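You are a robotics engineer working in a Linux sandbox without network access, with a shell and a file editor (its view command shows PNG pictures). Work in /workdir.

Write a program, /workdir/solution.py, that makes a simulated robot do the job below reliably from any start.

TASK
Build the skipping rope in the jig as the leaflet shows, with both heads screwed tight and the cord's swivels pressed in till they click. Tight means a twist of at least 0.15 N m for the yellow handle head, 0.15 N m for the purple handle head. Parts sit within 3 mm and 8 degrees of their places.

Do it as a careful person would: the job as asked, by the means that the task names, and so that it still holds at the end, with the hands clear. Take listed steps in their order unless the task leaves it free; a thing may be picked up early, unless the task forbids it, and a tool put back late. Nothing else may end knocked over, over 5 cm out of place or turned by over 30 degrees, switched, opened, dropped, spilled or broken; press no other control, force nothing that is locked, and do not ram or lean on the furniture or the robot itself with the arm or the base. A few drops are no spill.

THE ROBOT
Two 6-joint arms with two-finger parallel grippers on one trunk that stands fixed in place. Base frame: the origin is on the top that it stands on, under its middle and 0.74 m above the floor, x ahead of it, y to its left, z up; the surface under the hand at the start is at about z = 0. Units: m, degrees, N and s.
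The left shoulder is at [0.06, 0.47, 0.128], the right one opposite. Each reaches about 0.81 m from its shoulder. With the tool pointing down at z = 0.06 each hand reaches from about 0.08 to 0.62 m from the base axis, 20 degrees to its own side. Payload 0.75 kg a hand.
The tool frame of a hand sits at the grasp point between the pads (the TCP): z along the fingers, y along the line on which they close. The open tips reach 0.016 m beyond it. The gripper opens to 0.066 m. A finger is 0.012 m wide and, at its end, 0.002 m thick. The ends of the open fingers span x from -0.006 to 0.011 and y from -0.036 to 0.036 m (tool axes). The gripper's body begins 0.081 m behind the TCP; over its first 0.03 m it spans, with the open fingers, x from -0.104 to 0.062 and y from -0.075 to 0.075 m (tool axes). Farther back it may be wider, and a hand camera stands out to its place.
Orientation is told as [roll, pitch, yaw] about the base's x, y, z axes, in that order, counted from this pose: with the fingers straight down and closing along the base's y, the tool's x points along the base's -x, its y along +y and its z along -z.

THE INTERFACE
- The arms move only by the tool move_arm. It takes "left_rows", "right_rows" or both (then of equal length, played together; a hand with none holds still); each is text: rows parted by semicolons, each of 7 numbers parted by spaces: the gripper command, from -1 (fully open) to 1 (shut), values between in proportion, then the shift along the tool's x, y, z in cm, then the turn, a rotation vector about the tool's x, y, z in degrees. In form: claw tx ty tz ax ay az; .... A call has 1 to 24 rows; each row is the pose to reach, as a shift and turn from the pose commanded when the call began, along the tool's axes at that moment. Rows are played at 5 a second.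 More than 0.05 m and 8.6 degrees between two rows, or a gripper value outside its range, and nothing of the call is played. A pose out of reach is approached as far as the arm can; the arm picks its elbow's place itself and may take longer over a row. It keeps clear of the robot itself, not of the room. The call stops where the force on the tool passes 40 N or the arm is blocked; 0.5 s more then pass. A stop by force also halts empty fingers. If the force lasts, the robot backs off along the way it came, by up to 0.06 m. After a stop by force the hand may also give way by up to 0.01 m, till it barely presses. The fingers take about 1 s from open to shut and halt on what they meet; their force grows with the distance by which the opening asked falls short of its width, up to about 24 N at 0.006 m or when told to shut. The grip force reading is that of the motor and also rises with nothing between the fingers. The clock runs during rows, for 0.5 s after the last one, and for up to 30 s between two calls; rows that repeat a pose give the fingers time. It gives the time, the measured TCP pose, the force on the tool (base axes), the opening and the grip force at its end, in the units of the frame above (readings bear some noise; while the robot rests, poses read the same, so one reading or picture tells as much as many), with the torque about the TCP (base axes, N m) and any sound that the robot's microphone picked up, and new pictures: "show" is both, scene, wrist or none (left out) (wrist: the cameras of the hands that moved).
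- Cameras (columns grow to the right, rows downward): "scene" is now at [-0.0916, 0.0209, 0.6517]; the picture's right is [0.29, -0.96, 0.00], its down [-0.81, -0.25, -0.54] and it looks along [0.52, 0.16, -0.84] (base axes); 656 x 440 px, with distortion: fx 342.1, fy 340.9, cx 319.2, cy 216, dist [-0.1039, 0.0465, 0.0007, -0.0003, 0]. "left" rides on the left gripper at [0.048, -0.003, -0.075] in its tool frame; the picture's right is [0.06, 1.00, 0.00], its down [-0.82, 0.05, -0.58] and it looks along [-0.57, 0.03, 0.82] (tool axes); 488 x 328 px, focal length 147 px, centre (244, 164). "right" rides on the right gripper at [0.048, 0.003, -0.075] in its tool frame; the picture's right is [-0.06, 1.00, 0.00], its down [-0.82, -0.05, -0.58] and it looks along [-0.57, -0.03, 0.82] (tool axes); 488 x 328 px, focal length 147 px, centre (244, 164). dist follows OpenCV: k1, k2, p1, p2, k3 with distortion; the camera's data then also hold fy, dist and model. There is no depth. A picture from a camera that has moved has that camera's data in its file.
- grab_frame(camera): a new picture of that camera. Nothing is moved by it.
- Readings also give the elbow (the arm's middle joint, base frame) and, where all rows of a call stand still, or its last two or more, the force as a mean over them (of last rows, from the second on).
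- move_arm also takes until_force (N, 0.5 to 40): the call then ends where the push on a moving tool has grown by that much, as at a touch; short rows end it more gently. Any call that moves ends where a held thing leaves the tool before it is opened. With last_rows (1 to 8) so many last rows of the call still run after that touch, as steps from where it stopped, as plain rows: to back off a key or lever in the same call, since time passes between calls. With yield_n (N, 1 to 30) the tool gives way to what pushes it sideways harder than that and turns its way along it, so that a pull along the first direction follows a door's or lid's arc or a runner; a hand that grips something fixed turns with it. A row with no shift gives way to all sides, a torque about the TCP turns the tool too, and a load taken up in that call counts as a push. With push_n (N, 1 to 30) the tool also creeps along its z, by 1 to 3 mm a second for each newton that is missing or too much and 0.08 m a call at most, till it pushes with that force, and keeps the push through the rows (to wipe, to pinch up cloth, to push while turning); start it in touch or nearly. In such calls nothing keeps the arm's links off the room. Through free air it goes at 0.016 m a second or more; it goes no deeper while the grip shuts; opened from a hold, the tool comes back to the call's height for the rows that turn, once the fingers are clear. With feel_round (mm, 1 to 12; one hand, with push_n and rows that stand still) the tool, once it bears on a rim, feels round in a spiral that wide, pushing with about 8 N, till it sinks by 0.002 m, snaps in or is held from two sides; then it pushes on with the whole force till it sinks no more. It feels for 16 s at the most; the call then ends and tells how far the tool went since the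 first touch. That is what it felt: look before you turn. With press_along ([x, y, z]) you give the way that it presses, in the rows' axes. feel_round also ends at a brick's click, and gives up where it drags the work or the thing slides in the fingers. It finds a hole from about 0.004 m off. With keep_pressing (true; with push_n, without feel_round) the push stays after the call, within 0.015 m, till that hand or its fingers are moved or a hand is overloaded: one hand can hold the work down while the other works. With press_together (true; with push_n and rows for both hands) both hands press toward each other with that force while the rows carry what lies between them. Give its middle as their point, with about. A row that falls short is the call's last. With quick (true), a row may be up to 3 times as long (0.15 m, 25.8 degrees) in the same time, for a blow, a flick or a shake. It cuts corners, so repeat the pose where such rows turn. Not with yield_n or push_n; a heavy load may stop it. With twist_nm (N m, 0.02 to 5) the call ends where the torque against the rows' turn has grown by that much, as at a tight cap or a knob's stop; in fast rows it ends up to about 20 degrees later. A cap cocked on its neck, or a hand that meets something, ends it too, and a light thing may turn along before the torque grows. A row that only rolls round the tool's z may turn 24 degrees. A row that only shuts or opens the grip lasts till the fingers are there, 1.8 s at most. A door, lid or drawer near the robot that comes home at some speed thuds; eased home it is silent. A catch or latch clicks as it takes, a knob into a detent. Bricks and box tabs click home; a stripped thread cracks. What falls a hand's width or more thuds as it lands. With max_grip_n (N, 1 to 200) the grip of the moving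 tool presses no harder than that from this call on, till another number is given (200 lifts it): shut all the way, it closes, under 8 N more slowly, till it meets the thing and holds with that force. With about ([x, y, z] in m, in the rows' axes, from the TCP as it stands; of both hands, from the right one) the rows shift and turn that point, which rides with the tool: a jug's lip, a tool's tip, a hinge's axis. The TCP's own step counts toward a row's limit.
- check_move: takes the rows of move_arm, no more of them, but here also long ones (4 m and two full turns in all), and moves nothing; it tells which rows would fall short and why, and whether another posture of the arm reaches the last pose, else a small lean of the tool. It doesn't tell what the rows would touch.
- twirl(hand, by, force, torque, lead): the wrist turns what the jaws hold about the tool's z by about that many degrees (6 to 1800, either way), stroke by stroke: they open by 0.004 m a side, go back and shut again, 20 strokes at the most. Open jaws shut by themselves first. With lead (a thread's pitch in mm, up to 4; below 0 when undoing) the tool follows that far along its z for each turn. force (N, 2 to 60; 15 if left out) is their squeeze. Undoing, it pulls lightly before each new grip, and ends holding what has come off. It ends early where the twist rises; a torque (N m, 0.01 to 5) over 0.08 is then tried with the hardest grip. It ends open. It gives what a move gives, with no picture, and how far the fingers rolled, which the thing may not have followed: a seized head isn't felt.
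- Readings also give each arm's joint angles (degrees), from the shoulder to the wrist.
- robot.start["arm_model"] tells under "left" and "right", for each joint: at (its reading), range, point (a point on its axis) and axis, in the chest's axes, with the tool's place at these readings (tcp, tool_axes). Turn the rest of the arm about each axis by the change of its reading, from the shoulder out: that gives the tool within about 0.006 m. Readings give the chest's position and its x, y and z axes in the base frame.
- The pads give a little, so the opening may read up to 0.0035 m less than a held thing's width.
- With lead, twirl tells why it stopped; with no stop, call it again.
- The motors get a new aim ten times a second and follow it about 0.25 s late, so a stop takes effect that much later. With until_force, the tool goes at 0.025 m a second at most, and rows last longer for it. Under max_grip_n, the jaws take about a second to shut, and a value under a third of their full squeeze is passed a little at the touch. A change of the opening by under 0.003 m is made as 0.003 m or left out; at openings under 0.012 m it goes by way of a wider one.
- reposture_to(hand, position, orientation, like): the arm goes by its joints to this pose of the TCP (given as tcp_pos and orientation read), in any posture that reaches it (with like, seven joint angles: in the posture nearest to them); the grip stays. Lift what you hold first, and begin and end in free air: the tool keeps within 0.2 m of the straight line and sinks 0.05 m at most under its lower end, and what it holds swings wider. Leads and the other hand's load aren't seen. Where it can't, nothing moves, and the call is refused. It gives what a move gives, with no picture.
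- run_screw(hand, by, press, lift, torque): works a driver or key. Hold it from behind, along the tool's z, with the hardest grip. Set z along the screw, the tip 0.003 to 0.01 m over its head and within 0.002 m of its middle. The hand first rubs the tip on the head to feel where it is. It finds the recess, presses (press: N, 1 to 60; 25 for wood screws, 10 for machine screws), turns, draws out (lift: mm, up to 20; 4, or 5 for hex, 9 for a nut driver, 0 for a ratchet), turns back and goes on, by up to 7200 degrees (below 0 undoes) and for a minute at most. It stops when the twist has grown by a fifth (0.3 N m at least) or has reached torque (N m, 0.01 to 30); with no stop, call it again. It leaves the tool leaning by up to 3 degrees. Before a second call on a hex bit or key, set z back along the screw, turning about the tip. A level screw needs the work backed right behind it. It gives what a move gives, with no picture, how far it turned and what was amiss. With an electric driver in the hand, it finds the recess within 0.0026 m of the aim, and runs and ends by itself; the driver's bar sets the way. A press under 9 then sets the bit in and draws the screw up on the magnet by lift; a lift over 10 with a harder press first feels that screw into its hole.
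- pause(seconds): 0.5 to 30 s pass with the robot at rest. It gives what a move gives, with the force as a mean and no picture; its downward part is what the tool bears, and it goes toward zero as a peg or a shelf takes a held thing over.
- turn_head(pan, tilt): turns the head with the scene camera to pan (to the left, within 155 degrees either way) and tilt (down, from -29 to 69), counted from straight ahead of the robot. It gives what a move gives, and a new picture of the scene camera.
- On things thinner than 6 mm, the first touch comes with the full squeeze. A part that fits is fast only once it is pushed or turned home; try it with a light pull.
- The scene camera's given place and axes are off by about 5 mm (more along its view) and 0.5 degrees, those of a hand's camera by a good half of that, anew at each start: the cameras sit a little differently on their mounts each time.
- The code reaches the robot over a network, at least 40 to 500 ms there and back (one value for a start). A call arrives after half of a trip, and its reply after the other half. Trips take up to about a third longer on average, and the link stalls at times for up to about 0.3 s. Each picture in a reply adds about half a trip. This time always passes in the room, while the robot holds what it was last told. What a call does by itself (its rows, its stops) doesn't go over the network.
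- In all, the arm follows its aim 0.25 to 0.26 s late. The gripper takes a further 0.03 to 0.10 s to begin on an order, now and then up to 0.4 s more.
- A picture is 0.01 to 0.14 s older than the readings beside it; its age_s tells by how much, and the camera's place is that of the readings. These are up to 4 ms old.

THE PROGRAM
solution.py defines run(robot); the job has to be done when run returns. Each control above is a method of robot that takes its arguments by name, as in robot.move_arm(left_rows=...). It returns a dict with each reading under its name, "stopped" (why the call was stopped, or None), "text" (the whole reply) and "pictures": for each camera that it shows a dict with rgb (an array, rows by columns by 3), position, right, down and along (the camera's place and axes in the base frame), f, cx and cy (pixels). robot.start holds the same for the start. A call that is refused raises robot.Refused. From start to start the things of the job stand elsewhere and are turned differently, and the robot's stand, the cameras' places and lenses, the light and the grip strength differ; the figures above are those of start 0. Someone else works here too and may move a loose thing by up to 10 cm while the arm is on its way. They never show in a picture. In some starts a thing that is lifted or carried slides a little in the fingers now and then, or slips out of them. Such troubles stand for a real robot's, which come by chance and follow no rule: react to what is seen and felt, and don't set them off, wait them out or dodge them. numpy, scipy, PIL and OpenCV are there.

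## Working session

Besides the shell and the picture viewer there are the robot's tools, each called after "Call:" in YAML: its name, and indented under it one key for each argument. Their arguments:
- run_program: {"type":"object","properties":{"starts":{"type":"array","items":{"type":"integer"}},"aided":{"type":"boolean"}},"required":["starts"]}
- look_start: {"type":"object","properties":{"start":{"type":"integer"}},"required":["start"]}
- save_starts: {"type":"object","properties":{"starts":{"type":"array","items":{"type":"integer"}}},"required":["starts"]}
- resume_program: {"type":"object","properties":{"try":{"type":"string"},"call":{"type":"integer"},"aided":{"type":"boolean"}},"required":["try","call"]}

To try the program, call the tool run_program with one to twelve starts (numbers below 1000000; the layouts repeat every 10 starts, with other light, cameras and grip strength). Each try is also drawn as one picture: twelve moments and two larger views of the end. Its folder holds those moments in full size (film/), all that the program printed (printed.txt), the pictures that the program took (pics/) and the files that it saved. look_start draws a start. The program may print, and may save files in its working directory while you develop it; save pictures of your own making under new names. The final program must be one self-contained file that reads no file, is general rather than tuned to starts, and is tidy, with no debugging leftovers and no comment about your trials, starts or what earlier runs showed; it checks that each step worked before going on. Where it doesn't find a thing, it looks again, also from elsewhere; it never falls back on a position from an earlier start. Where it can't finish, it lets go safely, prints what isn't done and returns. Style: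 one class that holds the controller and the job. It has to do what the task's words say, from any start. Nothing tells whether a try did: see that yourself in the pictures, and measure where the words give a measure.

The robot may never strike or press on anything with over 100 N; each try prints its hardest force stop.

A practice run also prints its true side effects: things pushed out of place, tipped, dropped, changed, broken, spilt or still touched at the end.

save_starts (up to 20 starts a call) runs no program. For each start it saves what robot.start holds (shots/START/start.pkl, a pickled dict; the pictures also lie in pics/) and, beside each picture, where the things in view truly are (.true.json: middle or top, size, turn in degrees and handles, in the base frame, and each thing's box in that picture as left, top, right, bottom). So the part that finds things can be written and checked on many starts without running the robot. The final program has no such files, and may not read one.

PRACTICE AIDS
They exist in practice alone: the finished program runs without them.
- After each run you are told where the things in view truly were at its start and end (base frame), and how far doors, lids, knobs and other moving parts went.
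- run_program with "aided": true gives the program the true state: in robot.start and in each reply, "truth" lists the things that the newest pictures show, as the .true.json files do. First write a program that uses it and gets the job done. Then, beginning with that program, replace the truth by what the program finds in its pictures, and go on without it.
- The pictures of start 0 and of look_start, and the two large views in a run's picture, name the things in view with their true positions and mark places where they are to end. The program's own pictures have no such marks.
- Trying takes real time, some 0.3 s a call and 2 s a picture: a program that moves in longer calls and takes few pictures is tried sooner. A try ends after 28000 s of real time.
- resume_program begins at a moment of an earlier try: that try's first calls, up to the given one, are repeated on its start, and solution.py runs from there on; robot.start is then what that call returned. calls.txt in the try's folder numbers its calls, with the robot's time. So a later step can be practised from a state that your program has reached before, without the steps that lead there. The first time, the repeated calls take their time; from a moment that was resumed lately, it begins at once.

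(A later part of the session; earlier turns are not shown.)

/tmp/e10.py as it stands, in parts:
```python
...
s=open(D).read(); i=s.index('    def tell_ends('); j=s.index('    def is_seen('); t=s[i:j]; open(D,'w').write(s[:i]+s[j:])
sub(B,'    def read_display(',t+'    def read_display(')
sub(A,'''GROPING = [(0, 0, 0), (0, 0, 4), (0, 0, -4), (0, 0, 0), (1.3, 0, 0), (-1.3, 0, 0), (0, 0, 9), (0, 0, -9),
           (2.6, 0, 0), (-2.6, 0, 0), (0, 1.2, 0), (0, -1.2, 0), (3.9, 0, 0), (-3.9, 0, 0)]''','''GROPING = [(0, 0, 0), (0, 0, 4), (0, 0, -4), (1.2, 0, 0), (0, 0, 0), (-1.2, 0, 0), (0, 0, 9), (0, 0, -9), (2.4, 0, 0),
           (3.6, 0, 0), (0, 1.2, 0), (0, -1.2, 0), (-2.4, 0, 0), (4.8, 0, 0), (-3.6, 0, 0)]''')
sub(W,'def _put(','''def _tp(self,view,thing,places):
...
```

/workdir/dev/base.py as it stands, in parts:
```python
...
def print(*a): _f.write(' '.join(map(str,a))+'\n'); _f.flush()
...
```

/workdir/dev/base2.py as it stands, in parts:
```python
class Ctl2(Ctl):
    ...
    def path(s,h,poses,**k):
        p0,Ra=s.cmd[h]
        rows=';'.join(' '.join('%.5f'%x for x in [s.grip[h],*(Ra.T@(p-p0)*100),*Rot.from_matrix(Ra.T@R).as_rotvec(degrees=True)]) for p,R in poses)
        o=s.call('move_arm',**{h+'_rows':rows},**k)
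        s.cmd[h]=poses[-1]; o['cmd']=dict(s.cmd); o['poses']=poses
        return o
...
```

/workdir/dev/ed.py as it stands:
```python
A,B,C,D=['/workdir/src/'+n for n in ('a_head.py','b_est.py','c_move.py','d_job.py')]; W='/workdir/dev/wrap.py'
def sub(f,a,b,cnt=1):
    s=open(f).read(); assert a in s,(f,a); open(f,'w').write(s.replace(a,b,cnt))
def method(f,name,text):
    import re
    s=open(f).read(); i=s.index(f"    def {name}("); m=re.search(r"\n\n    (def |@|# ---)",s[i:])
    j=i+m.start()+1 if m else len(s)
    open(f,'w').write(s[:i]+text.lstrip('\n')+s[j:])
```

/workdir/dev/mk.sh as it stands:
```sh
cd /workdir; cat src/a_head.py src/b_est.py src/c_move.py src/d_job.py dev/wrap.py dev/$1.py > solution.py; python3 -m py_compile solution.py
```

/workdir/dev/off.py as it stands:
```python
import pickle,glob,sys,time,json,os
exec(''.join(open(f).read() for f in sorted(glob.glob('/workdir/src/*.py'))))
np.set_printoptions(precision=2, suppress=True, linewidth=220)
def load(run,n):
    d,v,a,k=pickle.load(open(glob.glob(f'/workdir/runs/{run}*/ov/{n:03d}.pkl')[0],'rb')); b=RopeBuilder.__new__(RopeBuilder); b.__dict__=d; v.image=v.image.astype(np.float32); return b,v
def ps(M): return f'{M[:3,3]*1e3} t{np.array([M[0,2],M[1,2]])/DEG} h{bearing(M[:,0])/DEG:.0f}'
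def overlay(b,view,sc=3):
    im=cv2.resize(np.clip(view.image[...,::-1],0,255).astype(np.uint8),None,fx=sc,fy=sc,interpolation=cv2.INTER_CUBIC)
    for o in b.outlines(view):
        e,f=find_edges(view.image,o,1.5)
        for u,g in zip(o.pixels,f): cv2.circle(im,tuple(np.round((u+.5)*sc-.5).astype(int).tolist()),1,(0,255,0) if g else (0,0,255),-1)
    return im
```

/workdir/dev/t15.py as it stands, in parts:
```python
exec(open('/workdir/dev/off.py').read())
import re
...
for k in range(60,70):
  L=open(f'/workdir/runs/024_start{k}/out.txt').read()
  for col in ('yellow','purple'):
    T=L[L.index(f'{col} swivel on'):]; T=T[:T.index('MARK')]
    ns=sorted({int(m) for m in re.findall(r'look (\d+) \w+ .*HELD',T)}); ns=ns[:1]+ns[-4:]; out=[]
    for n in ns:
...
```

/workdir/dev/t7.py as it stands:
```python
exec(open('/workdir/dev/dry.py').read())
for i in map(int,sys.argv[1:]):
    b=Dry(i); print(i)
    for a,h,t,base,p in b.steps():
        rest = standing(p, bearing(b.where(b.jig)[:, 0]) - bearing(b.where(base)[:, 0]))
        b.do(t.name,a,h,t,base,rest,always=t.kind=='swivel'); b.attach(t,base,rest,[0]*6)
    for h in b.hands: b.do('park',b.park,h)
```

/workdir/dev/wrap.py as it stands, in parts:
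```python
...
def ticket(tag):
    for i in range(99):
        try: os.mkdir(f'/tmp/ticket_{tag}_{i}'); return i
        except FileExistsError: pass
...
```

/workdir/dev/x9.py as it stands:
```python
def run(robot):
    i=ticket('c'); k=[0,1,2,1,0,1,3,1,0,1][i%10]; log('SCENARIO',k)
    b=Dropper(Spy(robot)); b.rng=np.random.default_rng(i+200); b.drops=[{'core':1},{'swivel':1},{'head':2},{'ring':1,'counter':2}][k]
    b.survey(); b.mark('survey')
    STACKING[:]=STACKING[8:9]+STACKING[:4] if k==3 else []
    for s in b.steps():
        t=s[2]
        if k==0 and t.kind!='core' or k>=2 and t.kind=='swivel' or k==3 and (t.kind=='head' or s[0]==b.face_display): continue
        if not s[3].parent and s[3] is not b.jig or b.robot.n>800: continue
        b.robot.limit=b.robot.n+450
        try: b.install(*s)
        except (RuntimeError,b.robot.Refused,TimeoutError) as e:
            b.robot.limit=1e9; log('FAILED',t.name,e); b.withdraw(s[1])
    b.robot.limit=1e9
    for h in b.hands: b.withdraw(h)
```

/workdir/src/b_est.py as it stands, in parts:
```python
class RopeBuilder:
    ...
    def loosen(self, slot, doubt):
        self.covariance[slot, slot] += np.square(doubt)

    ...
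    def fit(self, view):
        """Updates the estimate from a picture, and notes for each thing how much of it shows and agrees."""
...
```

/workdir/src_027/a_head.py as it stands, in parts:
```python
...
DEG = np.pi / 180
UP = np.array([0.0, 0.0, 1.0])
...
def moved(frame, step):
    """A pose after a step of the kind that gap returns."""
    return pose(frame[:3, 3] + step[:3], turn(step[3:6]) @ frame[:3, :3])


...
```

View /workdir/v/sw.png

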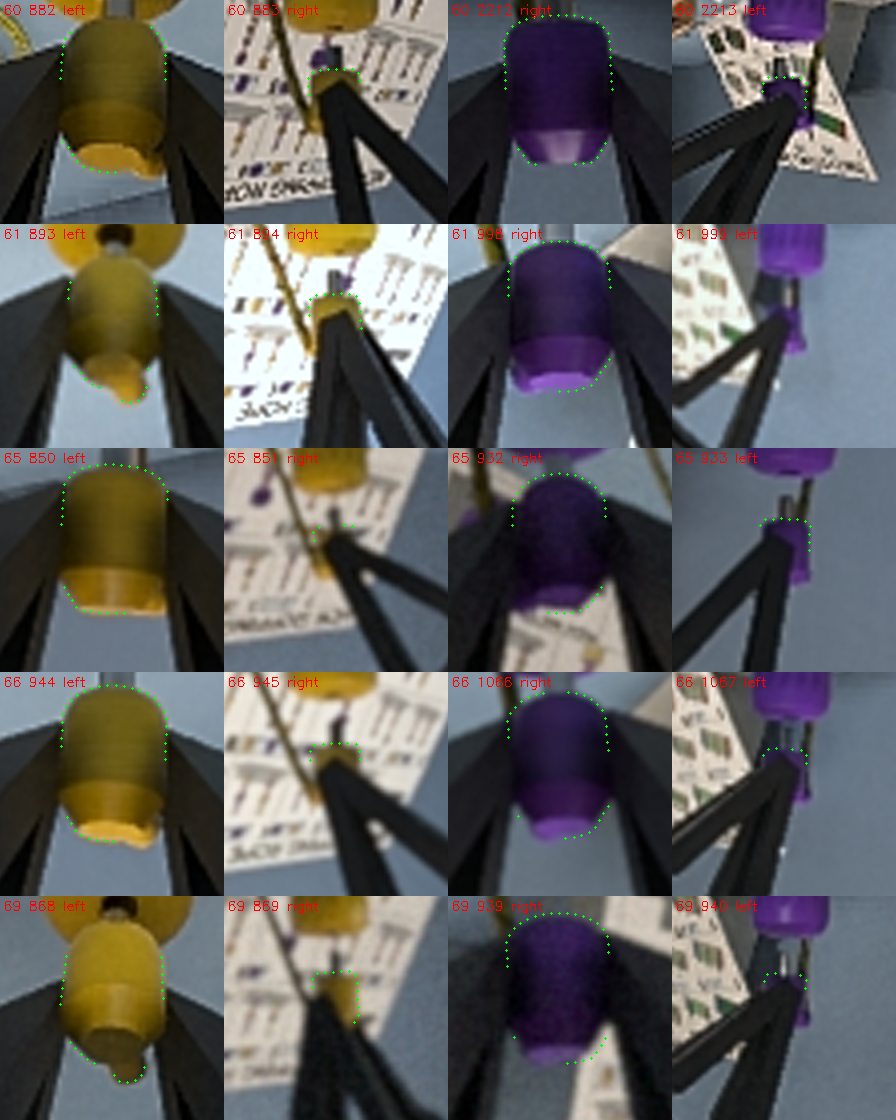

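```bash
cd /workdir && cat > dev/t16.py <<'EOF'
exec(open('/workdir/dev/off.py').read())
import re
tiles=[]
for k in range(60,70):
  L=open(f'/workdir/runs/024_start{k}/out.txt').read()
  for col in ('yellow','purple'):
    T=L[L.index(f'{col} swivel on'):]; E=T[T.rindex('HELD',0,T.index('MARK')):]; T=T[:T.index('HELD')]
    ns=sorted({int(m) for m in re.findall(r'look (\d+) ',T)})[:-1]; ne=sorted({int(m) for m in re.findall(r'look (\d+) ',E)})[:1]; out=[]
    for n in ns[-1:]+ne:
        b,v=load(f'024_start{k}',n); s=b.swivels[col]
        b.loosen(s.slot[5:],8*DEG); b.fit(v)
        sd=np.sqrt(b.covariance[s.slot[5],s.slot[5]])/DEG
        out.append(f'{v.camera.name[0]}{b.state[s.slot[5]]/DEG:+.1f}({sd:.1f})')
    print(k,col,' '.join(out),re.findall(r'settle.*',T)[-1])
EOF
OMP_NUM_THREADS=1 python3 dev/t16.py; grep -h 'TRUE purple swivel' runs/024_start6*/out.txt | head
```

```text
60 yellow l-0.6(6.9) l+0.9(2.1) settle 13 calls err [ 0.1 -0.7 -0.5] [ 0.2 -0.7 -0.5]
60 purple r-3.0(7.3) r-0.8(7.6) settle 3 calls err [-0.6 0.3 -0.5] [ 0.1 0.8 -0.3]
61 yellow l-3.4(3.0) l-1.3(2.5) settle 7 calls err [ 0.8 -0. -0.1] [-0.3 -0. 0.6]
61 purple r-2.2(7.8) r+0.1(7.9) settle 5 calls err [-0.4 0.5 0.1] [0.2 0. 0. ]
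62 yellow l-2.7(3.5) l-1.4(2.1) settle 11 calls err [-0.4 0.3 0.1] [-0.1 0.3 0.2]
62 purple r-0.9(7.5) r-0.6(7.8) settle 1 calls err [ 0.7 -0.1 -0.3] [ 0.1 0.1 -0.1]
63 yellow l+0.3(6.8) l-0.2(7.5) settle 7 calls err [-0. 0.1 -1. ] [-0.2 0.6 0.1]
63 purple r+1.5(7.3) r-0.5(7.7) settle 0 calls err [ 0.6 -0.3 -0.3] [-0.4 -0.1 -0.1]
64 yellow l-2.4(7.3) l-0.0(7.8) settle 3 calls err [0.1 0.3 0.3] [0. 0.1 0.1]
64 purple r+0.8(7.1) r-0.7(7.8) settle 3 calls err [ 0.3 0.1 -0.3] [ 0.2 0.3 -0.1]
65 yellow l+1.6(7.7) l-1.1(7.7) settle 2 calls err [-0.1 0.8 -1.4] [-0.3 0.7 0.4]
65 purple r+0.1(7.7) r-1.3(7.7) settle 14 calls err [-0.4 0.1 -0.1] [-0.5 -0.4 1.5]
66 yellow l+0.4(7.6) l+0.6(7.8) settle 5 calls err [ 0.5 -0.2 0.8] [-0.3 -0.3 0.6]
66 purple r-1.2(7.4) r-0.1(7.8) settle 14 calls err [-0.5 0.2 -0.1] [ 1.1 0.7 -1.9]
67 yellow l-1.4(7.4) l-0.7(2.1) settle 9 calls err [-0.1 -0.1 0.1] [ 0.1 -0.7 -0.2]
67 purple r-0.4(7.7) r-0.4(7.6) settle 0 calls err [0.3 0.5 1. ] [ 0.1 -0.1 -0. ]
68 yellow l+0.2(7.2) l-0.1(2.1) settle 10 calls err [ 0.1 0.6 -0.8] [ 0.1 -0.1 0.1]
68 purple r-0.0(7.4) r+0.6(7.7) settle 1 calls err [ 0.6 -0.2 -0. ] [ 0.1 0.1 -0.2]
69 yellow l-1.4(2.2) l-6.4(2.1) settle 7 calls err [-0. -0.4 0. ] [-0.1 0.1 0.3]
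69 purple r-2.0(7.4) r+1.7(7.8) settle 3 calls err [ 0.5 -0.5 -0.7] [-0.1 0.1 -0.6]
```

```bash
cd /workdir && python3 - <<'EOF'
import json,glob
T=json.load(open(glob.glob('shots/0/pics/*scene*.true.json')[0]))
print(type(T), T.keys() if isinstance(T,dict) else '')
for t in (T['things'] if isinstance(T,dict) else T):
    if 'swivel' in t['name'] or 'counter' in t['name']: print(t)
if isinstance(T,dict): print({k:v for k,v in T.items() if k!='things'})
EOF
cat runs/027_start85/printed.txt | head -5 | cut -c1-200; ls -t v | head -40
```

```text
<class 'dict'> dict_keys(['time_s', 'things'])
{'name': 'skip counter', 'centre': [0.462, 0.349, 0.017], 'size': [0.034, 0.032, 0.034], 'yaw': -67.0, 'tilt': 0, 'foot_top_z': [0.0, 0.034], 'box': [252, 133, 267, 152]}
{'name': 'yellow swivel', 'centre': [0.204, -0.128, 0.026], 'size': [0.017, 0.017, 0.03], 'yaw': -57.0, 'tilt': 0, 'foot_top_z': [0.011, 0.041], 'box': [432, 278, 442, 291]}
{'time_s': 0.0}
The skipping rope is built.
sw.png
z2.png
z.png
z1.png
b.jpg
a.jpg
a.png
b.png
c.png
d.png
```

View /workdir/start0/pics/000_scene.png

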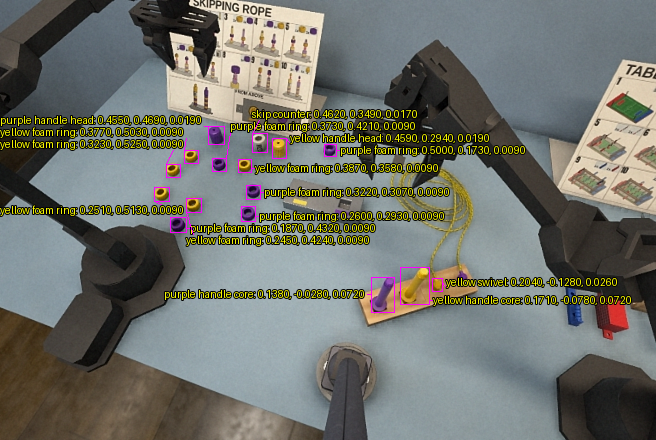

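```bash
cd /workdir && cmp solution.py dev/final_027.py && sed -n '59p;219p' src/c_move.py && sed -n 476,480p src/d_job.py && grep -n "range(-180, 180, 15)" src/d_job.py && for k in 80 81 82 83 84 85 86 87 88 89; do echo -n "$k pauses: "; grep -c pause runs/027_start$k/calls.txt; grep pause runs/027_start$k/calls.txt; echo -n "   scene pics: "; ls runs/027_start$k/pics | grep scene.png | sed 's/_scene.png//' | sort -n | tr '\n' ' '; echo; done
```

```text
        return [moved(moved(start, share * step), np.r_[0, 0, 0, share * spin * UP]) for share in np.linspace(0, 1, count)]
        """Lowers a held part by the shoulder alone, till it is that deep, meets that force or clicks; returns the depth."""

    def is_in_place(self, hand, thing):
        """Whether a part is seen or was heard to be in its place; a handle may first have to be eased upright in its pocket."""
        pocket = min(apply(self.where(self.jig), list(POCKET.values())),
                     key=lambda spot: length(spot - self.where(thing)[:3, 3]))
460:            rest = rest @ spun(min(range(-180, 180, 15), key=lambda angle: abs(angle) + self.cost_to_seat(
80 pauses: 0
   scene pics: 000 006 007 008 054 058 108 112 1003 1006 
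81 pauses: 0
   scene pics: 000 006 007 008 054 058 109 116 965 968 
82 pauses: 0
   scene pics: 000 006 007 008 059 079 083 089 106 156 160 166 170 173 1126 1129 
83 pauses: 0
   scene pics: 000 006 007 008 060 068 080 084 134 138 1006 1009 
84 pauses: 1
415 581.3 s pause
   scene pics: 000 006 007 008 058 065 077 080 086 129 134 137 142 146 1071 1074 
85 pauses: 0
   scene pics: 000 006 007 008 060 067 070 083 094 112 131 173 178 184 190 197 1164 1167 
86 pauses: 0
   scene pics: 000 006 007 008 054 059 066 075 079 130 133 143 149 155 1138 1141 
87 pauses: 1
411 539.9 s pause
   scene pics: 000 006 007 008 064 072 114 117 124 129 137 1024 1027 
88 pauses: 0
   scene pics: 000 006 007 008 060 063 073 086 095 136 142 145 159 164 1062 1065 
89 pauses: 1
239 311.4 s pause
   scene pics: 000 006 007 008 065 085 090 095 101 143 148 152 155 162 1026 1029 
```

```bash
cd /workdir && cat > dev/around.py <<'EOF'
import sys,glob,json,cv2,numpy as np,os
rows=[]
for spec in sys.argv[1:]:
    run,call=spec.split(':'); call=int(call)
    C=[l.split() for l in open(f'runs/{run}/calls.txt')]
    grabs=[(int(c[0]),c[1]) for c in C if c[3] in('grab_frame','turn_head')]
    P=sorted([p for p in glob.glob(f'runs/{run}/pics/*.png') if not os.path.basename(p).startswith('000')],key=lambda p:int(os.path.basename(p).split('_')[0]))
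    if not rows: print(len(grabs),len(P),json.load(open(P[5][:-3]+'json')))
    t=float([c for c in C if int(c[0])==call][0][1])
    T=[json.load(open(p[:-3]+'json')).get('time_s',json.load(open(p[:-3]+'json')).get('clock')) for p in P]
    i=next(i for i,x in enumerate(T) if x>t) if T[0] is not None else next(i for i,g in enumerate(grabs) if g[0]>call)
    ims=[]
    for p in P[i-2:i+2]:
        im=cv2.resize(cv2.imread(p),(366,246),interpolation=cv2.INTER_AREA); cv2.putText(im,run[-2:]+' '+os.path.basename(p),(4,16),0,.5,(0,0,255),1); ims.append(im)
    rows.append(np.hstack(ims))
cv2.imwrite('v/a.jpg',np.vstack(rows))
EOF
python3 dev/around.py 027_start84:415 027_start87:411 027_start89:239
```

```text
179 179 {'position': [0.2834, 0.361, 0.1936], 'right': [0.3931, 0.9195, 0.0095], 'down': [0.7566, -0.3293, 0.5649], 'along': [0.5225, -0.2149, -0.8251], 'f': 146.9, 'cx': 244.0, 'cy': 164.0, 'age_s': 0.093}
```

View /workdir/v/a.jpg

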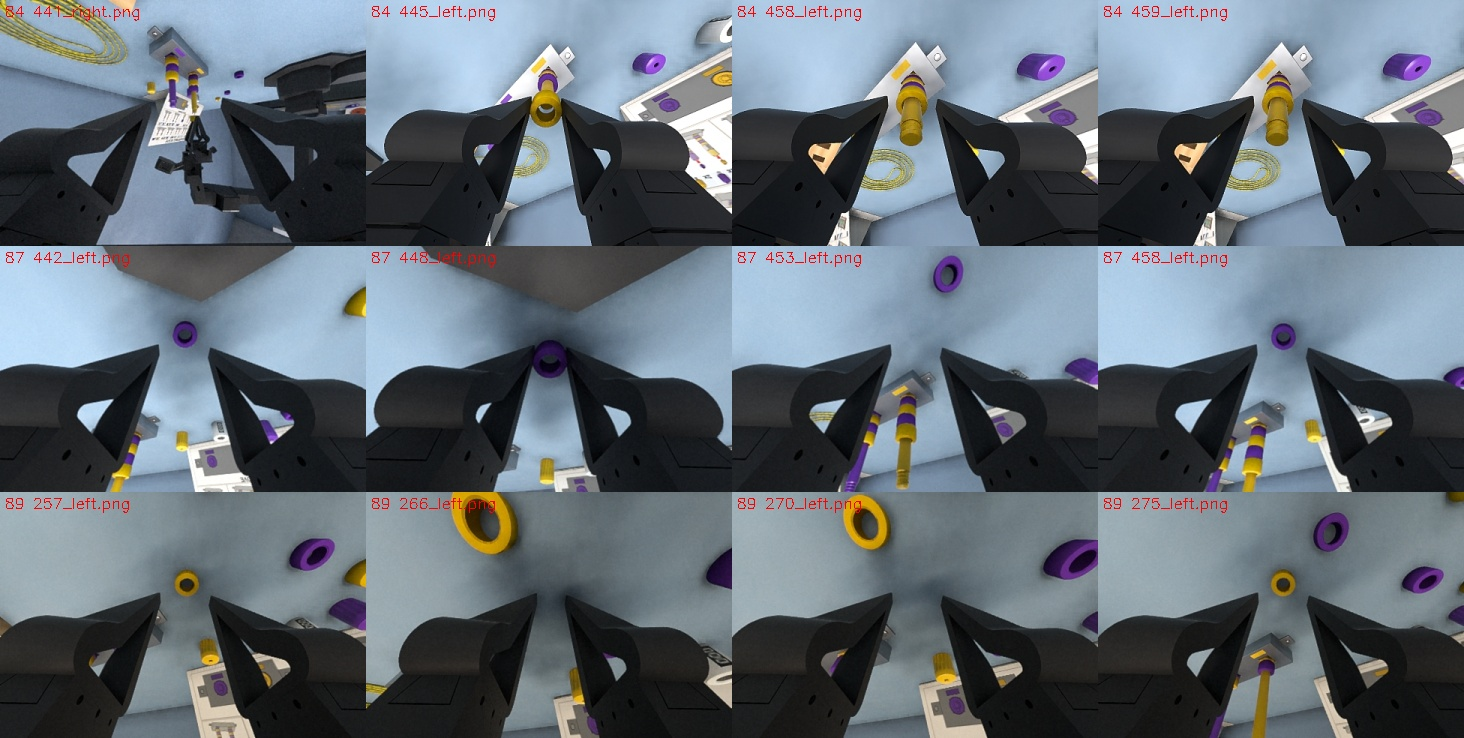

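```bash
cd /workdir && cat > /tmp/e13.py <<'EOF'
exec(open('/workdir/dev/ed.py').read())
sub(D,'range(-180, 180, 15), key','range(-180, 180, 3), key')
sub(D,'"""Whether a part is seen or was heard to be in its place; a handle may first have to be eased upright in its pocket."""','"""Whether a part is seen in its place or has clicked; a handle may first have to be eased upright."""')
sub(C,'"""Lowers a held part by the shoulder alone, till it is that deep, meets that force or clicks; returns the depth."""','"""Lowers a held part by the shoulder, till it is that deep, meets that force or clicks; returns the depth."""')
sub(C,'''        return [moved(moved(start, share * step), np.r_[0, 0, 0, share * spin * UP]) for share in np.linspace(0, 1, count)]''','''        return [moved(moved(start, share * step), np.r_[0, 0, 0, share * spin * UP])
                for share in np.linspace(0, 1, count)]''')
sub('/workdir/dev/x9.py',"i=ticket('c'); k=[0,1,2,1,0,1,3,1,0,1][i%10]","i=ticket('d'); k=[1,1,2,1,1,1,2,1,1,1][i%10]")
sub('/workdir/dev/x9.py',"i+200","i+300")
EOF
python3 /tmp/e13.py && sh dev/mk.sh x9 && OMP_NUM_THREADS=1 python3 dev/t7.py 5
```

```text
5
      watch right d0.11 head 53 worker -51 strain 0.9
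   yellow swivel [l w30 lean48 turn47 st1.5 room34] least 16 lim 7 
      watch left d0.11 head -40 worker 40 strain 1.3
   purple swivel [r w30 lean30 turn22 st1.9 room40] least 40 lim 22 
```

Call:
run_program:
  starts: [90,91,92,93,94,95,96,97,98,99]
  aided: true

```text
start 90: the program ran to its end; ended at 1494 s after 848 calls; force stops 0; side effects: none; picture: runs/028_start90/film.png
truly, at the start (base frame, m): yellow handle core middle [0.171, -0.078, 0.072], turned -57.0 degrees; purple handle core middle [0.138, -0.027, 0.072], turned -57.0 degrees; purple foam ring middle [0.187, 0.432, 0.009], turned -127.0 degrees; yellow foam ring middle [0.25, 0.513, 0.009], turned -87.0 degrees; purple foam ring middle [0.321, 0.307, 0.009], turned -94.0 degrees; yellow foam ring middle [0.387, 0.358, 0.009], turned -58.0 degrees; yellow foam ring middle [0.245, 0.424, 0.009], turned -69.0 degrees; purple foam ring middle [0.26, 0.293, 0.009], turned -85.0 degrees; yellow foam ring middle [0.323, 0.525, 0.009], turned -107.0 degrees; purple foam ring middle [0.5, 0.174, 0.009], turned -66.0 degrees; yellow foam ring middle [0.376, 0.503, 0.009], turned -112.0 degrees; purple foam ring middle [0.373, 0.421, 0.009], turned -108.0 degrees; skip counter middle [0.462, 0.349, 0.017], turned -67.0 degrees; yellow handle head middle [0.459, 0.294, 0.019], turned -94.0 degrees; yellow swivel middle [0.204, -0.128, 0.026], turned -57.0 degrees; purple handle head middle [0.455, 0.469, 0.019], turned -88.0 degrees
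truly, at the end (base frame, m): yellow handle core middle [0.338, 0.188, 0.076], turned 0.0 degrees; purple handle core middle [0.338, 0.092, 0.076], turned 0.0 degrees; purple foam ring middle [0.187, 0.432, 0.009], turned -127.0 degrees; yellow foam ring middle [0.25, 0.513, 0.009], turned -87.0 degrees; purple foam ring middle [0.321, 0.307, 0.009], turned -94.0 degrees; yellow foam ring middle [0.387, 0.358, 0.009], turned -58.0 degrees; yellow foam ring middle [0.245, 0.424, 0.009], turned -69.0 degrees; purple foam ring middle [0.26, 0.293, 0.009], turned -85.0 degrees; yellow foam ring middle [0.323, 0.525, 0.009], turned -107.0 degrees; purple foam ring middle [0.5, 0.174, 0.009], turned -66.0 degrees; yellow foam ring middle [0.376, 0.503, 0.009], turned -112.0 degrees; purple foam ring middle [0.373, 0.421, 0.009], turned -108.0 degrees; skip counter middle [0.462, 0.349, 0.017], turned -67.0 degrees; yellow handle head middle [0.338, 0.188, 0.153], turned 70.0 degrees; yellow swivel middle [0.315, 0.181, 0.14], turned 8.0 degrees; purple handle head middle [0.338, 0.092, 0.153], turned 109.0 degrees

start 91: the program ran to its end; ended at 985 s after 697 calls; force stops 0; side effects: nr head purple is still touched; nr swivel purple is still touched; nr cord is still touched; picture: runs/028_start91/film.png
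truly, at the start (base frame, m): yellow handle core middle [0.194, -0.056, 0.072], turned -129.0 degrees; purple handle core middle [0.231, -0.009, 0.072], turned -129.0 degrees; purple foam ring middle [0.219, 0.41, 0.009], turned -97.0 degrees; yellow foam ring middle [0.252, 0.494, 0.009], turned -121.0 degrees; purple foam ring middle [0.388, 0.205, 0.009], turned -127.0 degrees; yellow foam ring middle [0.287, 0.3, 0.009], turned -88.0 degrees; yellow foam ring middle [0.459, 0.387, 0.009], turned -57.0 degrees; purple foam ring middle [0.181, 0.328, 0.009], turned -78.0 degrees; yellow foam ring middle [0.346, 0.566, 0.009], turned -81.0 degrees; purple foam ring middle [0.29, 0.248, 0.009], turned -69.0 degrees; yellow foam ring middle [0.37, 0.407, 0.009], turned -128.0 degrees; purple foam ring middle [0.357, 0.345, 0.009], turned -99.0 degrees; skip counter middle [0.458, 0.307, 0.017], turned -121.0 degrees; yellow handle head middle [0.501, 0.249, 0.019], turned -73.0 degrees; yellow swivel middle [0.156, -0.103, 0.026], turned -129.0 degrees; purple handle head middle [0.431, 0.516, 0.019], turned -93.0 degrees
truly, at the end (base frame, m): yellow handle core middle [0.338, 0.188, 0.076], turned 180.0 degrees; purple handle core middle [0.338, 0.092, 0.076], turned 0.0 degrees; purple foam ring middle [0.219, 0.41, 0.009], turned -97.0 degrees; yellow foam ring middle [0.252, 0.494, 0.009], turned -121.0 degrees; purple foam ring middle [0.388, 0.205, 0.009], turned -127.0 degrees; yellow foam ring middle [0.287, 0.3, 0.009], turned -88.0 degrees; yellow foam ring middle [0.459, 0.387, 0.009], turned -57.0 degrees; purple foam ring middle [0.181, 0.328, 0.009], turned -78.0 degrees; yellow foam ring middle [0.346, 0.566, 0.009], turned -81.0 degrees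; purple foam ring middle [0.29, 0.248, 0.009], turned -69.0 degrees; yellow foam ring middle [0.37, 0.407, 0.009], turned -128.0 degrees; purple foam ring middle [0.357, 0.345, 0.009], turned -99.0 degrees; skip counter middle [0.458, 0.307, 0.017], turned -121.0 degrees; yellow handle head middle [0.338, 0.188, 0.153], turned 113.0 degrees; yellow swivel middle [0.338, 0.188, 0.178], turned -130.0 degrees; purple handle head middle [0.338, 0.092, 0.153], turned -5.0 degrees
The right hand could not be parked: row 1 steps farther than a row can; nothing moved
The right hand could not be parked: row 1 steps farther than a row can; nothing moved

start 92: the program ran to its end; ended at 987 s after 651 calls; force stops 0; side effects: none; picture: runs/028_start92/film.png
truly, at the start (base frame, m): yellow handle core middle [0.182, -0.1, 0.072], turned -114.0 degrees; purple handle core middle [0.207, -0.045, 0.072], turned -114.0 degrees; purple foam ring middle [0.2, 0.507, 0.009], turned -68.0 degrees; yellow foam ring middle [0.259, 0.549, 0.009], turned -108.0 degrees; purple foam ring middle [0.196, 0.234, 0.009], turned -69.0 degrees; yellow foam ring middle [0.457, 0.242, 0.009], turned -104.0 degrees; yellow foam ring middle [0.269, 0.299, 0.009], turned -94.0 degrees; purple foam ring middle [0.214, 0.341, 0.009], turned -66.0 degrees; yellow foam ring middle [0.446, 0.571, 0.009], turned -67.0 degrees; purple foam ring middle [0.412, 0.308, 0.009], turned -101.0 degrees; yellow foam ring middle [0.369, 0.362, 0.009], turned -58.0 degrees; purple foam ring middle [0.36, 0.307, 0.009], turned -94.0 degrees; skip counter middle [0.424, 0.361, 0.017], turned -91.0 degrees; yellow handle head middle [0.379, 0.239, 0.019], turned -66.0 degrees;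 yellow swivel middle [0.158, -0.155, 0.026], turned -114.0 degrees; purple handle head middle [0.437, 0.493, 0.019], turned -99.0 degrees
truly, at the end (base frame, m): yellow handle core middle [0.338, 0.188, 0.076], turned 180.0 degrees; purple handle core middle [0.338, 0.092, 0.076], turned -90.0 degrees; purple foam ring middle [0.2, 0.507, 0.009], turned -68.0 degrees; yellow foam ring middle [0.259, 0.549, 0.009], turned -108.0 degrees; purple foam ring middle [0.196, 0.234, 0.009], turned -69.0 degrees; yellow foam ring middle [0.457, 0.242, 0.009], turned -104.0 degrees; yellow foam ring middle [0.269, 0.299, 0.009], turned -94.0 degrees; purple foam ring middle [0.214, 0.341, 0.009], turned -66.0 degrees; yellow foam ring middle [0.446, 0.571, 0.009], turned -67.0 degrees; purple foam ring middle [0.412, 0.308, 0.009], turned -101.0 degrees; yellow foam ring middle [0.369, 0.362, 0.009], turned -58.0 degrees; purple foam ring middle [0.36, 0.307, 0.009], turned -94.0 degrees; skip counter middle [0.424, 0.361, 0.017], turned -91.0 degrees; yellow handle head middle [0.338, 0.188, 0.153], turned 18.0 degrees; yellow swivel middle [0.338, 0.188, 0.178], turned -92.0 degrees; purple handle head middle [0.338, 0.092, 0.153], turned -142.0 degrees

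start 93: the program ran to its end; ended at 1667 s after 1047 calls; force stops 0; side effects: none; picture: runs/028_start93/film.png
truly, at the start (base frame, m): yellow handle core middle [0.289, -0.131, 0.072], turned -94.0 degrees; purple handle core middle [0.294, -0.071, 0.072], turned -94.0 degrees; purple foam ring middle [0.283, 0.486, 0.009], turned -87.0 degrees; yellow foam ring middle [0.361, 0.574, 0.009], turned -87.0 degrees; purple foam ring middle [0.234, 0.233, 0.009], turned -109.0 degrees; yellow foam ring middle [0.276, 0.305, 0.009], turned -66.0 degrees; yellow foam ring middle [0.356, 0.361, 0.009], turned -98.0 degrees; purple foam ring middle [0.238, 0.376, 0.009], turned -76.0 degrees; yellow foam ring middle [0.19, 0.574, 0.009], turned -84.0 degrees; purple foam ring middle [0.339, 0.294, 0.009], turned -101.0 degrees; yellow foam ring middle [0.384, 0.466, 0.009], turned -56.0 degrees; purple foam ring middle [0.326, 0.428, 0.009], turned -57.0 degrees; skip counter middle [0.446, 0.398, 0.017], turned -61.0 degrees; yellow handle head middle [0.455, 0.221, 0.019], turned -115.0 degrees; yellow swivel middle [0.285, -0.191, 0.026], turned -94.0 degrees; purple handle head middle [0.451, 0.506, 0.019], turned -64.0 degrees
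truly, at the end (base frame, m): yellow handle core middle [0.338, 0.188, 0.076], turned 0.0 degrees; purple handle core middle [0.338, 0.092, 0.076], turned -90.0 degrees; purple foam ring middle [0.283, 0.486, 0.009], turned -87.0 degrees; yellow foam ring middle [0.361, 0.574, 0.009], turned -87.0 degrees; purple foam ring middle [0.234, 0.233, 0.009], turned -109.0 degrees; yellow foam ring middle [0.276, 0.305, 0.009], turned -66.0 degrees; yellow foam ring middle [0.356, 0.361, 0.009], turned -98.0 degrees; purple foam ring middle [0.238, 0.376, 0.009], turned -76.0 degrees; yellow foam ring middle [0.19, 0.574, 0.009], turned -84.0 degrees; purple foam ring middle [0.339, 0.294, 0.009], turned -101.0 degrees; yellow foam ring middle [0.384, 0.466, 0.009], turned -56.0 degrees; purple foam ring middle [0.326, 0.428, 0.009], turned -57.0 degrees; skip counter middle [0.446, 0.398, 0.017], turned -61.0 degrees; yellow handle head middle [0.338, 0.188, 0.153], turned 20.0 degrees; yellow swivel middle [0.338, 0.188, 0.178], turned -25.0 degrees; purple handle head middle [0.338, 0.092, 0.153], turned -107.0 degrees

start 94: the program ran to its end; ended at 1004 s after 604 calls; force stops 0; side effects: none; picture: runs/028_start94/film.png
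truly, at the start (base frame, m): yellow handle core middle [0.317, -0.108, 0.072], turned -78.0 degrees; purple handle core middle [0.305, -0.049, 0.072], turned -78.0 degrees; purple foam ring middle [0.313, 0.483, 0.009], turned -117.0 degrees; yellow foam ring middle [0.242, 0.524, 0.009], turned -69.0 degrees; purple foam ring middle [0.282, 0.194, 0.009], turned -127.0 degrees; yellow foam ring middle [0.422, 0.245, 0.009], turned -95.0 degrees; yellow foam ring middle [0.353, 0.39, 0.009], turned -111.0 degrees; purple foam ring middle [0.29, 0.286, 0.009], turned -111.0 degrees; yellow foam ring middle [0.386, 0.558, 0.009], turned -63.0 degrees; purple foam ring middle [0.363, 0.311, 0.009], turned -73.0 degrees; yellow foam ring middle [0.471, 0.496, 0.009], turned -114.0 degrees; purple foam ring middle [0.233, 0.323, 0.009], turned -115.0 degrees; skip counter middle [0.468, 0.436, 0.017], turned -99.0 degrees; yellow handle head middle [0.531, 0.184, 0.019], turned -57.0 degrees; yellow swivel middle [0.329, -0.167, 0.026], turned -78.0 degrees; purple handle head middle [0.443, 0.337, 0.019], turned -62.0 degrees
truly, at the end (base frame, m): yellow handle core middle [0.338, 0.188, 0.076], turned 180.0 degrees; purple handle core middle [0.338, 0.092, 0.076], turned -90.0 degrees; purple foam ring middle [0.313, 0.483, 0.009], turned -117.0 degrees; yellow foam ring middle [0.242, 0.524, 0.009], turned -69.0 degrees; purple foam ring middle [0.282, 0.194, 0.009], turned -127.0 degrees; yellow foam ring middle [0.422, 0.245, 0.009], turned -95.0 degrees; yellow foam ring middle [0.353, 0.39, 0.009], turned -111.0 degrees; purple foam ring middle [0.29, 0.286, 0.009], turned -111.0 degrees; yellow foam ring middle [0.386, 0.558, 0.009], turned -63.0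 degrees; purple foam ring middle [0.363, 0.311, 0.009], turned -73.0 degrees; yellow foam ring middle [0.471, 0.496, 0.009], turned -114.0 degrees; purple foam ring middle [0.233, 0.323, 0.009], turned -115.0 degrees; skip counter middle [0.468, 0.436, 0.017], turned -99.0 degrees; yellow handle head middle [0.338, 0.188, 0.153], turned 88.0 degrees; yellow swivel middle [0.338, 0.188, 0.178], turned 102.0 degrees; purple handle head middle [0.338, 0.092, 0.153], turned 136.0 degrees

start 95: the program ran to its end; ended at 496 s after 358 calls; force stops 0; side effects: none; picture: runs/028_start95/film.png
truly, at the start (base frame, m): yellow handle core middle [0.273, -0.12, 0.072], turned -66.0 degrees; purple handle core middle [0.248, -0.066, 0.072], turned -66.0 degrees; purple foam ring middle [0.248, 0.513, 0.009], turned -100.0 degrees; yellow foam ring middle [0.467, 0.515, 0.009], turned -97.0 degrees; purple foam ring middle [0.209, 0.217, 0.009], turned -92.0 degrees; yellow foam ring middle [0.265, 0.31, 0.009], turned -123.0 degrees; yellow foam ring middle [0.373, 0.369, 0.009], turned -116.0 degrees; purple foam ring middle [0.252, 0.4, 0.009], turned -64.0 degrees; yellow foam ring middle [0.335, 0.57, 0.009], turned -87.0 degrees; purple foam ring middle [0.295, 0.254, 0.009], turned -95.0 degrees; yellow foam ring middle [0.34, 0.498, 0.009], turned -106.0 degrees; purple foam ring middle [0.185, 0.429, 0.009], turned -108.0 degrees; skip counter middle [0.455, 0.39, 0.017], turned -93.0 degrees; yellow handle head middle [0.415, 0.222, 0.019], turned -78.0 degrees; yellow swivel middle [0.297, -0.175, 0.026], turned -66.0 degrees; purple handle head middle [0.44, 0.45, 0.019], turned -128.0 degrees
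truly, at the end (base frame, m): yellow handle core middle [0.338, 0.188, 0.076], turned -1.0 degrees; purple handle core middle [0.338, 0.092, 0.076], turned -92.0 degrees; purple foam ring middle [0.248, 0.513, 0.009], turned -100.0 degrees; yellow foam ring middle [0.467, 0.515, 0.009], turned -97.0 degrees; purple foam ring middle [0.209, 0.217, 0.009], turned -92.0 degrees; yellow foam ring middle [0.265, 0.31, 0.009], turned -123.0 degrees; yellow foam ring middle [0.373, 0.369, 0.009], turned -116.0 degrees; purple foam ring middle [0.252, 0.4, 0.009], turned -64.0 degrees; yellow foam ring middle [0.335, 0.57, 0.009], turned -87.0 degrees; purple foam ring middle [0.295, 0.254, 0.009], turned -95.0 degrees; yellow foam ring middle [0.34, 0.498, 0.009], turned -106.0 degrees; purple foam ring middle [0.185, 0.429, 0.009], turned -108.0 degrees; skip counter middle [0.455, 0.39, 0.017], turned -93.0 degrees; yellow handle head middle [0.338, 0.188, 0.153], turned 67.0 degrees; yellow swivel middle [0.297, -0.173, 0.026], turned -67.0 degrees; purple handle head middle [0.338, 0.092, 0.153], turned 97.0 degrees

start 96: the program ran to its end; ended at 1152 s after 815 calls; force stops 0; side effects: none; picture: runs/028_start96/film.png
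truly, at the start (base frame, m): yellow handle core middle [0.316, -0.128, 0.072], turned -100.0 degrees; purple handle core middle [0.326, -0.069, 0.072], turned -100.0 degrees; purple foam ring middle [0.178, 0.423, 0.009], turned -66.0 degrees; yellow foam ring middle [0.439, 0.536, 0.009], turned -88.0 degrees; purple foam ring middle [0.389, 0.197, 0.009], turned -86.0 degrees; yellow foam ring middle [0.383, 0.367, 0.009], turned -101.0 degrees; yellow foam ring middle [0.436, 0.398, 0.009], turned -115.0 degrees; purple foam ring middle [0.274, 0.322, 0.009], turned -79.0 degrees; yellow foam ring middle [0.271, 0.478, 0.009], turned -59.0 degrees; purple foam ring middle [0.285, 0.241, 0.009], turned -87.0 degrees; yellow foam ring middle [0.38, 0.477, 0.009], turned -99.0 degrees; purple foam ring middle [0.319, 0.409, 0.009], turned -94.0 degrees; skip counter middle [0.446, 0.311, 0.017], turned -88.0 degrees; yellow handle head middle [0.539, 0.199, 0.019], turned -101.0 degrees; yellow swivel middle [0.306, -0.187, 0.026], turned -100.0 degrees; purple handle head middle [0.455, 0.463, 0.019], turned -106.0 degrees
truly, at the end (base frame, m): yellow handle core middle [0.338, 0.188, 0.076], turned -90.0 degrees; purple handle core middle [0.338, 0.092, 0.076], turned -92.0 degrees; purple foam ring middle [0.178, 0.423, 0.009], turned -66.0 degrees; yellow foam ring middle [0.439, 0.536, 0.009], turned -88.0 degrees; purple foam ring middle [0.389, 0.197, 0.009], turned -86.0 degrees; yellow foam ring middle [0.383, 0.367, 0.009], turned -101.0 degrees; yellow foam ring middle [0.436, 0.398, 0.009], turned -115.0 degrees; purple foam ring middle [0.274, 0.322, 0.009], turned -79.0 degrees; yellow foam ring middle [0.271, 0.478, 0.009], turned -59.0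 degrees; purple foam ring middle [0.285, 0.241, 0.009], turned -87.0 degrees; yellow foam ring middle [0.38, 0.477, 0.009], turned -99.0 degrees; purple foam ring middle [0.319, 0.409, 0.009], turned -94.0 degrees; skip counter middle [0.446, 0.311, 0.017], turned -88.0 degrees; yellow handle head middle [0.338, 0.188, 0.153], turned 53.0 degrees; yellow swivel middle [0.173, 0.273, 0.009], turned 24.0 degrees; purple handle head middle [0.338, 0.092, 0.153], turned -150.0 degrees

start 97: the program ran to its end; ended at 1028 s after 711 calls; force stops 0; side effects: none; picture: runs/028_start97/film.png
truly, at the start (base frame, m): yellow handle core middle [0.168, -0.106, 0.072], turned -96.0 degrees; purple handle core middle [0.174, -0.046, 0.072], turned -96.0 degrees; purple foam ring middle [0.437, 0.519, 0.009], turned -119.0 degrees; yellow foam ring middle [0.383, 0.569, 0.009], turned -107.0 degrees; purple foam ring middle [0.201, 0.267, 0.009], turned -83.0 degrees; yellow foam ring middle [0.265, 0.253, 0.009], turned -64.0 degrees; yellow foam ring middle [0.271, 0.309, 0.009], turned -87.0 degrees; purple foam ring middle [0.181, 0.316, 0.009], turned -93.0 degrees; yellow foam ring middle [0.243, 0.587, 0.009], turned -94.0 degrees; purple foam ring middle [0.331, 0.285, 0.009], turned -87.0 degrees; yellow foam ring middle [0.25, 0.374, 0.009], turned -116.0 degrees; purple foam ring middle [0.186, 0.396, 0.009], turned -69.0 degrees; skip counter middle [0.426, 0.367, 0.017], turned -115.0 degrees; yellow handle head middle [0.434, 0.262, 0.019], turned -114.0 degrees; yellow swivel middle [0.161, -0.165, 0.026], turned -96.0 degrees; purple handle head middle [0.47, 0.465, 0.019], turned -85.0 degrees
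truly, at the end (base frame, m): yellow handle core middle [0.338, 0.188, 0.076], turned 180.0 degrees; purple handle core middle [0.338, 0.092, 0.076], turned -91.0 degrees; purple foam ring middle [0.437, 0.519, 0.009], turned -119.0 degrees; yellow foam ring middle [0.383, 0.569, 0.009], turned -107.0 degrees; purple foam ring middle [0.201, 0.267, 0.009], turned -83.0 degrees; yellow foam ring middle [0.265, 0.253, 0.009], turned -64.0 degrees; yellow foam ring middle [0.271, 0.309, 0.009], turned -87.0 degrees; purple foam ring middle [0.181, 0.316, 0.009], turned -93.0 degrees; yellow foam ring middle [0.243, 0.587, 0.009], turned -94.0 degrees; purple foam ring middle [0.331, 0.285, 0.009], turned -87.0 degrees; yellow foam ring middle [0.25, 0.374, 0.009], turned -116.0 degrees; purple foam ring middle [0.186, 0.396, 0.009], turned -69.0 degrees; skip counter middle [0.426, 0.367, 0.017], turned -115.0 degrees; yellow handle head middle [0.338, 0.188, 0.153], turned -1.0 degrees; yellow swivel middle [0.338, 0.188, 0.178], turned -78.0 degrees; purple handle head middle [0.338, 0.092, 0.153], turned -179.0 degrees

start 98: the program ran to its end; ended at 1074 s after 823 calls; force stops 0; side effects: none; picture: runs/028_start98/film.png
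truly, at the start (base frame, m): yellow handle core middle [0.292, -0.102, 0.072], turned -92.0 degrees; purple handle core middle [0.294, -0.042, 0.072], turned -92.0 degrees; purple foam ring middle [0.195, 0.508, 0.009], turned -107.0 degrees; yellow foam ring middle [0.266, 0.476, 0.009], turned -101.0 degrees; purple foam ring middle [0.179, 0.195, 0.009], turned -50.0 degrees; yellow foam ring middle [0.217, 0.251, 0.009], turned -61.0 degrees; yellow foam ring middle [0.226, 0.305, 0.009], turned -107.0 degrees; purple foam ring middle [0.334, 0.406, 0.009], turned -89.0 degrees; yellow foam ring middle [0.291, 0.603, 0.009], turned -103.0 degrees; purple foam ring middle [0.352, 0.209, 0.009], turned -82.0 degrees; yellow foam ring middle [0.319, 0.533, 0.009], turned -82.0 degrees; purple foam ring middle [0.375, 0.349, 0.009], turned -68.0 degrees; skip counter middle [0.428, 0.362, 0.017], turned -85.0 degrees; yellow handle head middle [0.425, 0.303, 0.019], turned -85.0 degrees; yellow swivel middle [0.29, -0.162, 0.026], turned -92.0 degrees; purple handle head middle [0.388, 0.475, 0.019], turned -81.0 degrees
truly, at the end (base frame, m): yellow handle core middle [0.288, 0.188, 0.076], turned -90.0 degrees; purple handle core middle [0.288, 0.092, 0.076], turned -90.0 degrees; purple foam ring middle [0.195, 0.508, 0.009], turned -107.0 degrees; yellow foam ring middle [0.266, 0.476, 0.009], turned -101.0 degrees; purple foam ring middle [0.179, 0.195, 0.009], turned -50.0 degrees; yellow foam ring middle [0.217, 0.251, 0.009], turned -61.0 degrees; yellow foam ring middle [0.226, 0.305, 0.009], turned -107.0 degrees; purple foam ring middle [0.334, 0.406, 0.009], turned -89.0 degrees; yellow foam ring middle [0.291, 0.603, 0.009], turned -103.0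 degrees; purple foam ring middle [0.352, 0.209, 0.009], turned -82.0 degrees; yellow foam ring middle [0.319, 0.533, 0.009], turned -82.0 degrees; purple foam ring middle [0.375, 0.349, 0.009], turned -68.0 degrees; skip counter middle [0.428, 0.362, 0.017], turned -85.0 degrees; yellow handle head middle [0.288, 0.188, 0.153], turned 176.0 degrees; yellow swivel middle [0.288, 0.188, 0.178], turned -164.0 degrees; purple handle head middle [0.288, 0.092, 0.153], turned -20.0 degrees

start 99: the program ran to its end; ended at 642 s after 407 calls; force stops 0; side effects: none; picture: runs/028_start99/film.png
truly, at the start (base frame, m): yellow handle core middle [0.184, -0.09, 0.072], turned -114.0 degrees; purple handle core middle [0.208, -0.035, 0.072], turned -114.0 degrees; purple foam ring middle [0.435, 0.377, 0.009], turned -127.0 degrees; yellow foam ring middle [0.26, 0.478, 0.009], turned -100.0 degrees; purple foam ring middle [0.449, 0.213, 0.009], turned -88.0 degrees; yellow foam ring middle [0.257, 0.286, 0.009], turned -96.0 degrees; yellow foam ring middle [0.305, 0.305, 0.009], turned -90.0 degrees; purple foam ring middle [0.225, 0.364, 0.009], turned -85.0 degrees; yellow foam ring middle [0.381, 0.577, 0.009], turned -64.0 degrees; purple foam ring middle [0.379, 0.341, 0.009], turned -101.0 degrees; yellow foam ring middle [0.389, 0.502, 0.009], turned -85.0 degrees; purple foam ring middle [0.337, 0.439, 0.009], turned -113.0 degrees; skip counter middle [0.454, 0.437, 0.017], turned -95.0 degrees; yellow handle head middle [0.437, 0.287, 0.019], turned -105.0 degrees; yellow swivel middle [0.16, -0.145, 0.026], turned -114.0 degrees; purple handle head middle [0.445, 0.497, 0.019], turned -104.0 degrees
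truly, at the end (base frame, m): yellow handle core middle [0.338, 0.188, 0.076], turned 179.0 degrees; purple handle core middle [0.338, 0.092, 0.076], turned -91.0 degrees; purple foam ring middle [0.435, 0.377, 0.009], turned -127.0 degrees; yellow foam ring middle [0.26, 0.478, 0.009], turned -100.0 degrees; purple foam ring middle [0.449, 0.213, 0.009], turned -88.0 degrees; yellow foam ring middle [0.257, 0.286, 0.009], turned -96.0 degrees; yellow foam ring middle [0.305, 0.305, 0.009], turned -90.0 degrees; purple foam ring middle [0.225, 0.364, 0.009], turned -85.0 degrees; yellow foam ring middle [0.381, 0.577, 0.009], turned -64.0 degrees; purple foam ring middle [0.379, 0.341, 0.009], turned -101.0 degrees; yellow foam ring middle [0.389, 0.502, 0.009], turned -85.0 degrees; purple foam ring middle [0.337, 0.439, 0.009], turned -113.0 degrees; skip counter middle [0.455, 0.437, 0.017], turned -95.0 degrees; yellow handle head middle [0.338, 0.188, 0.153], turned 62.0 degrees; yellow swivel middle [0.16, -0.145, 0.026], turned -114.0 degrees; purple handle head middle [0.338, 0.092, 0.153], turned -125.0 degrees
```

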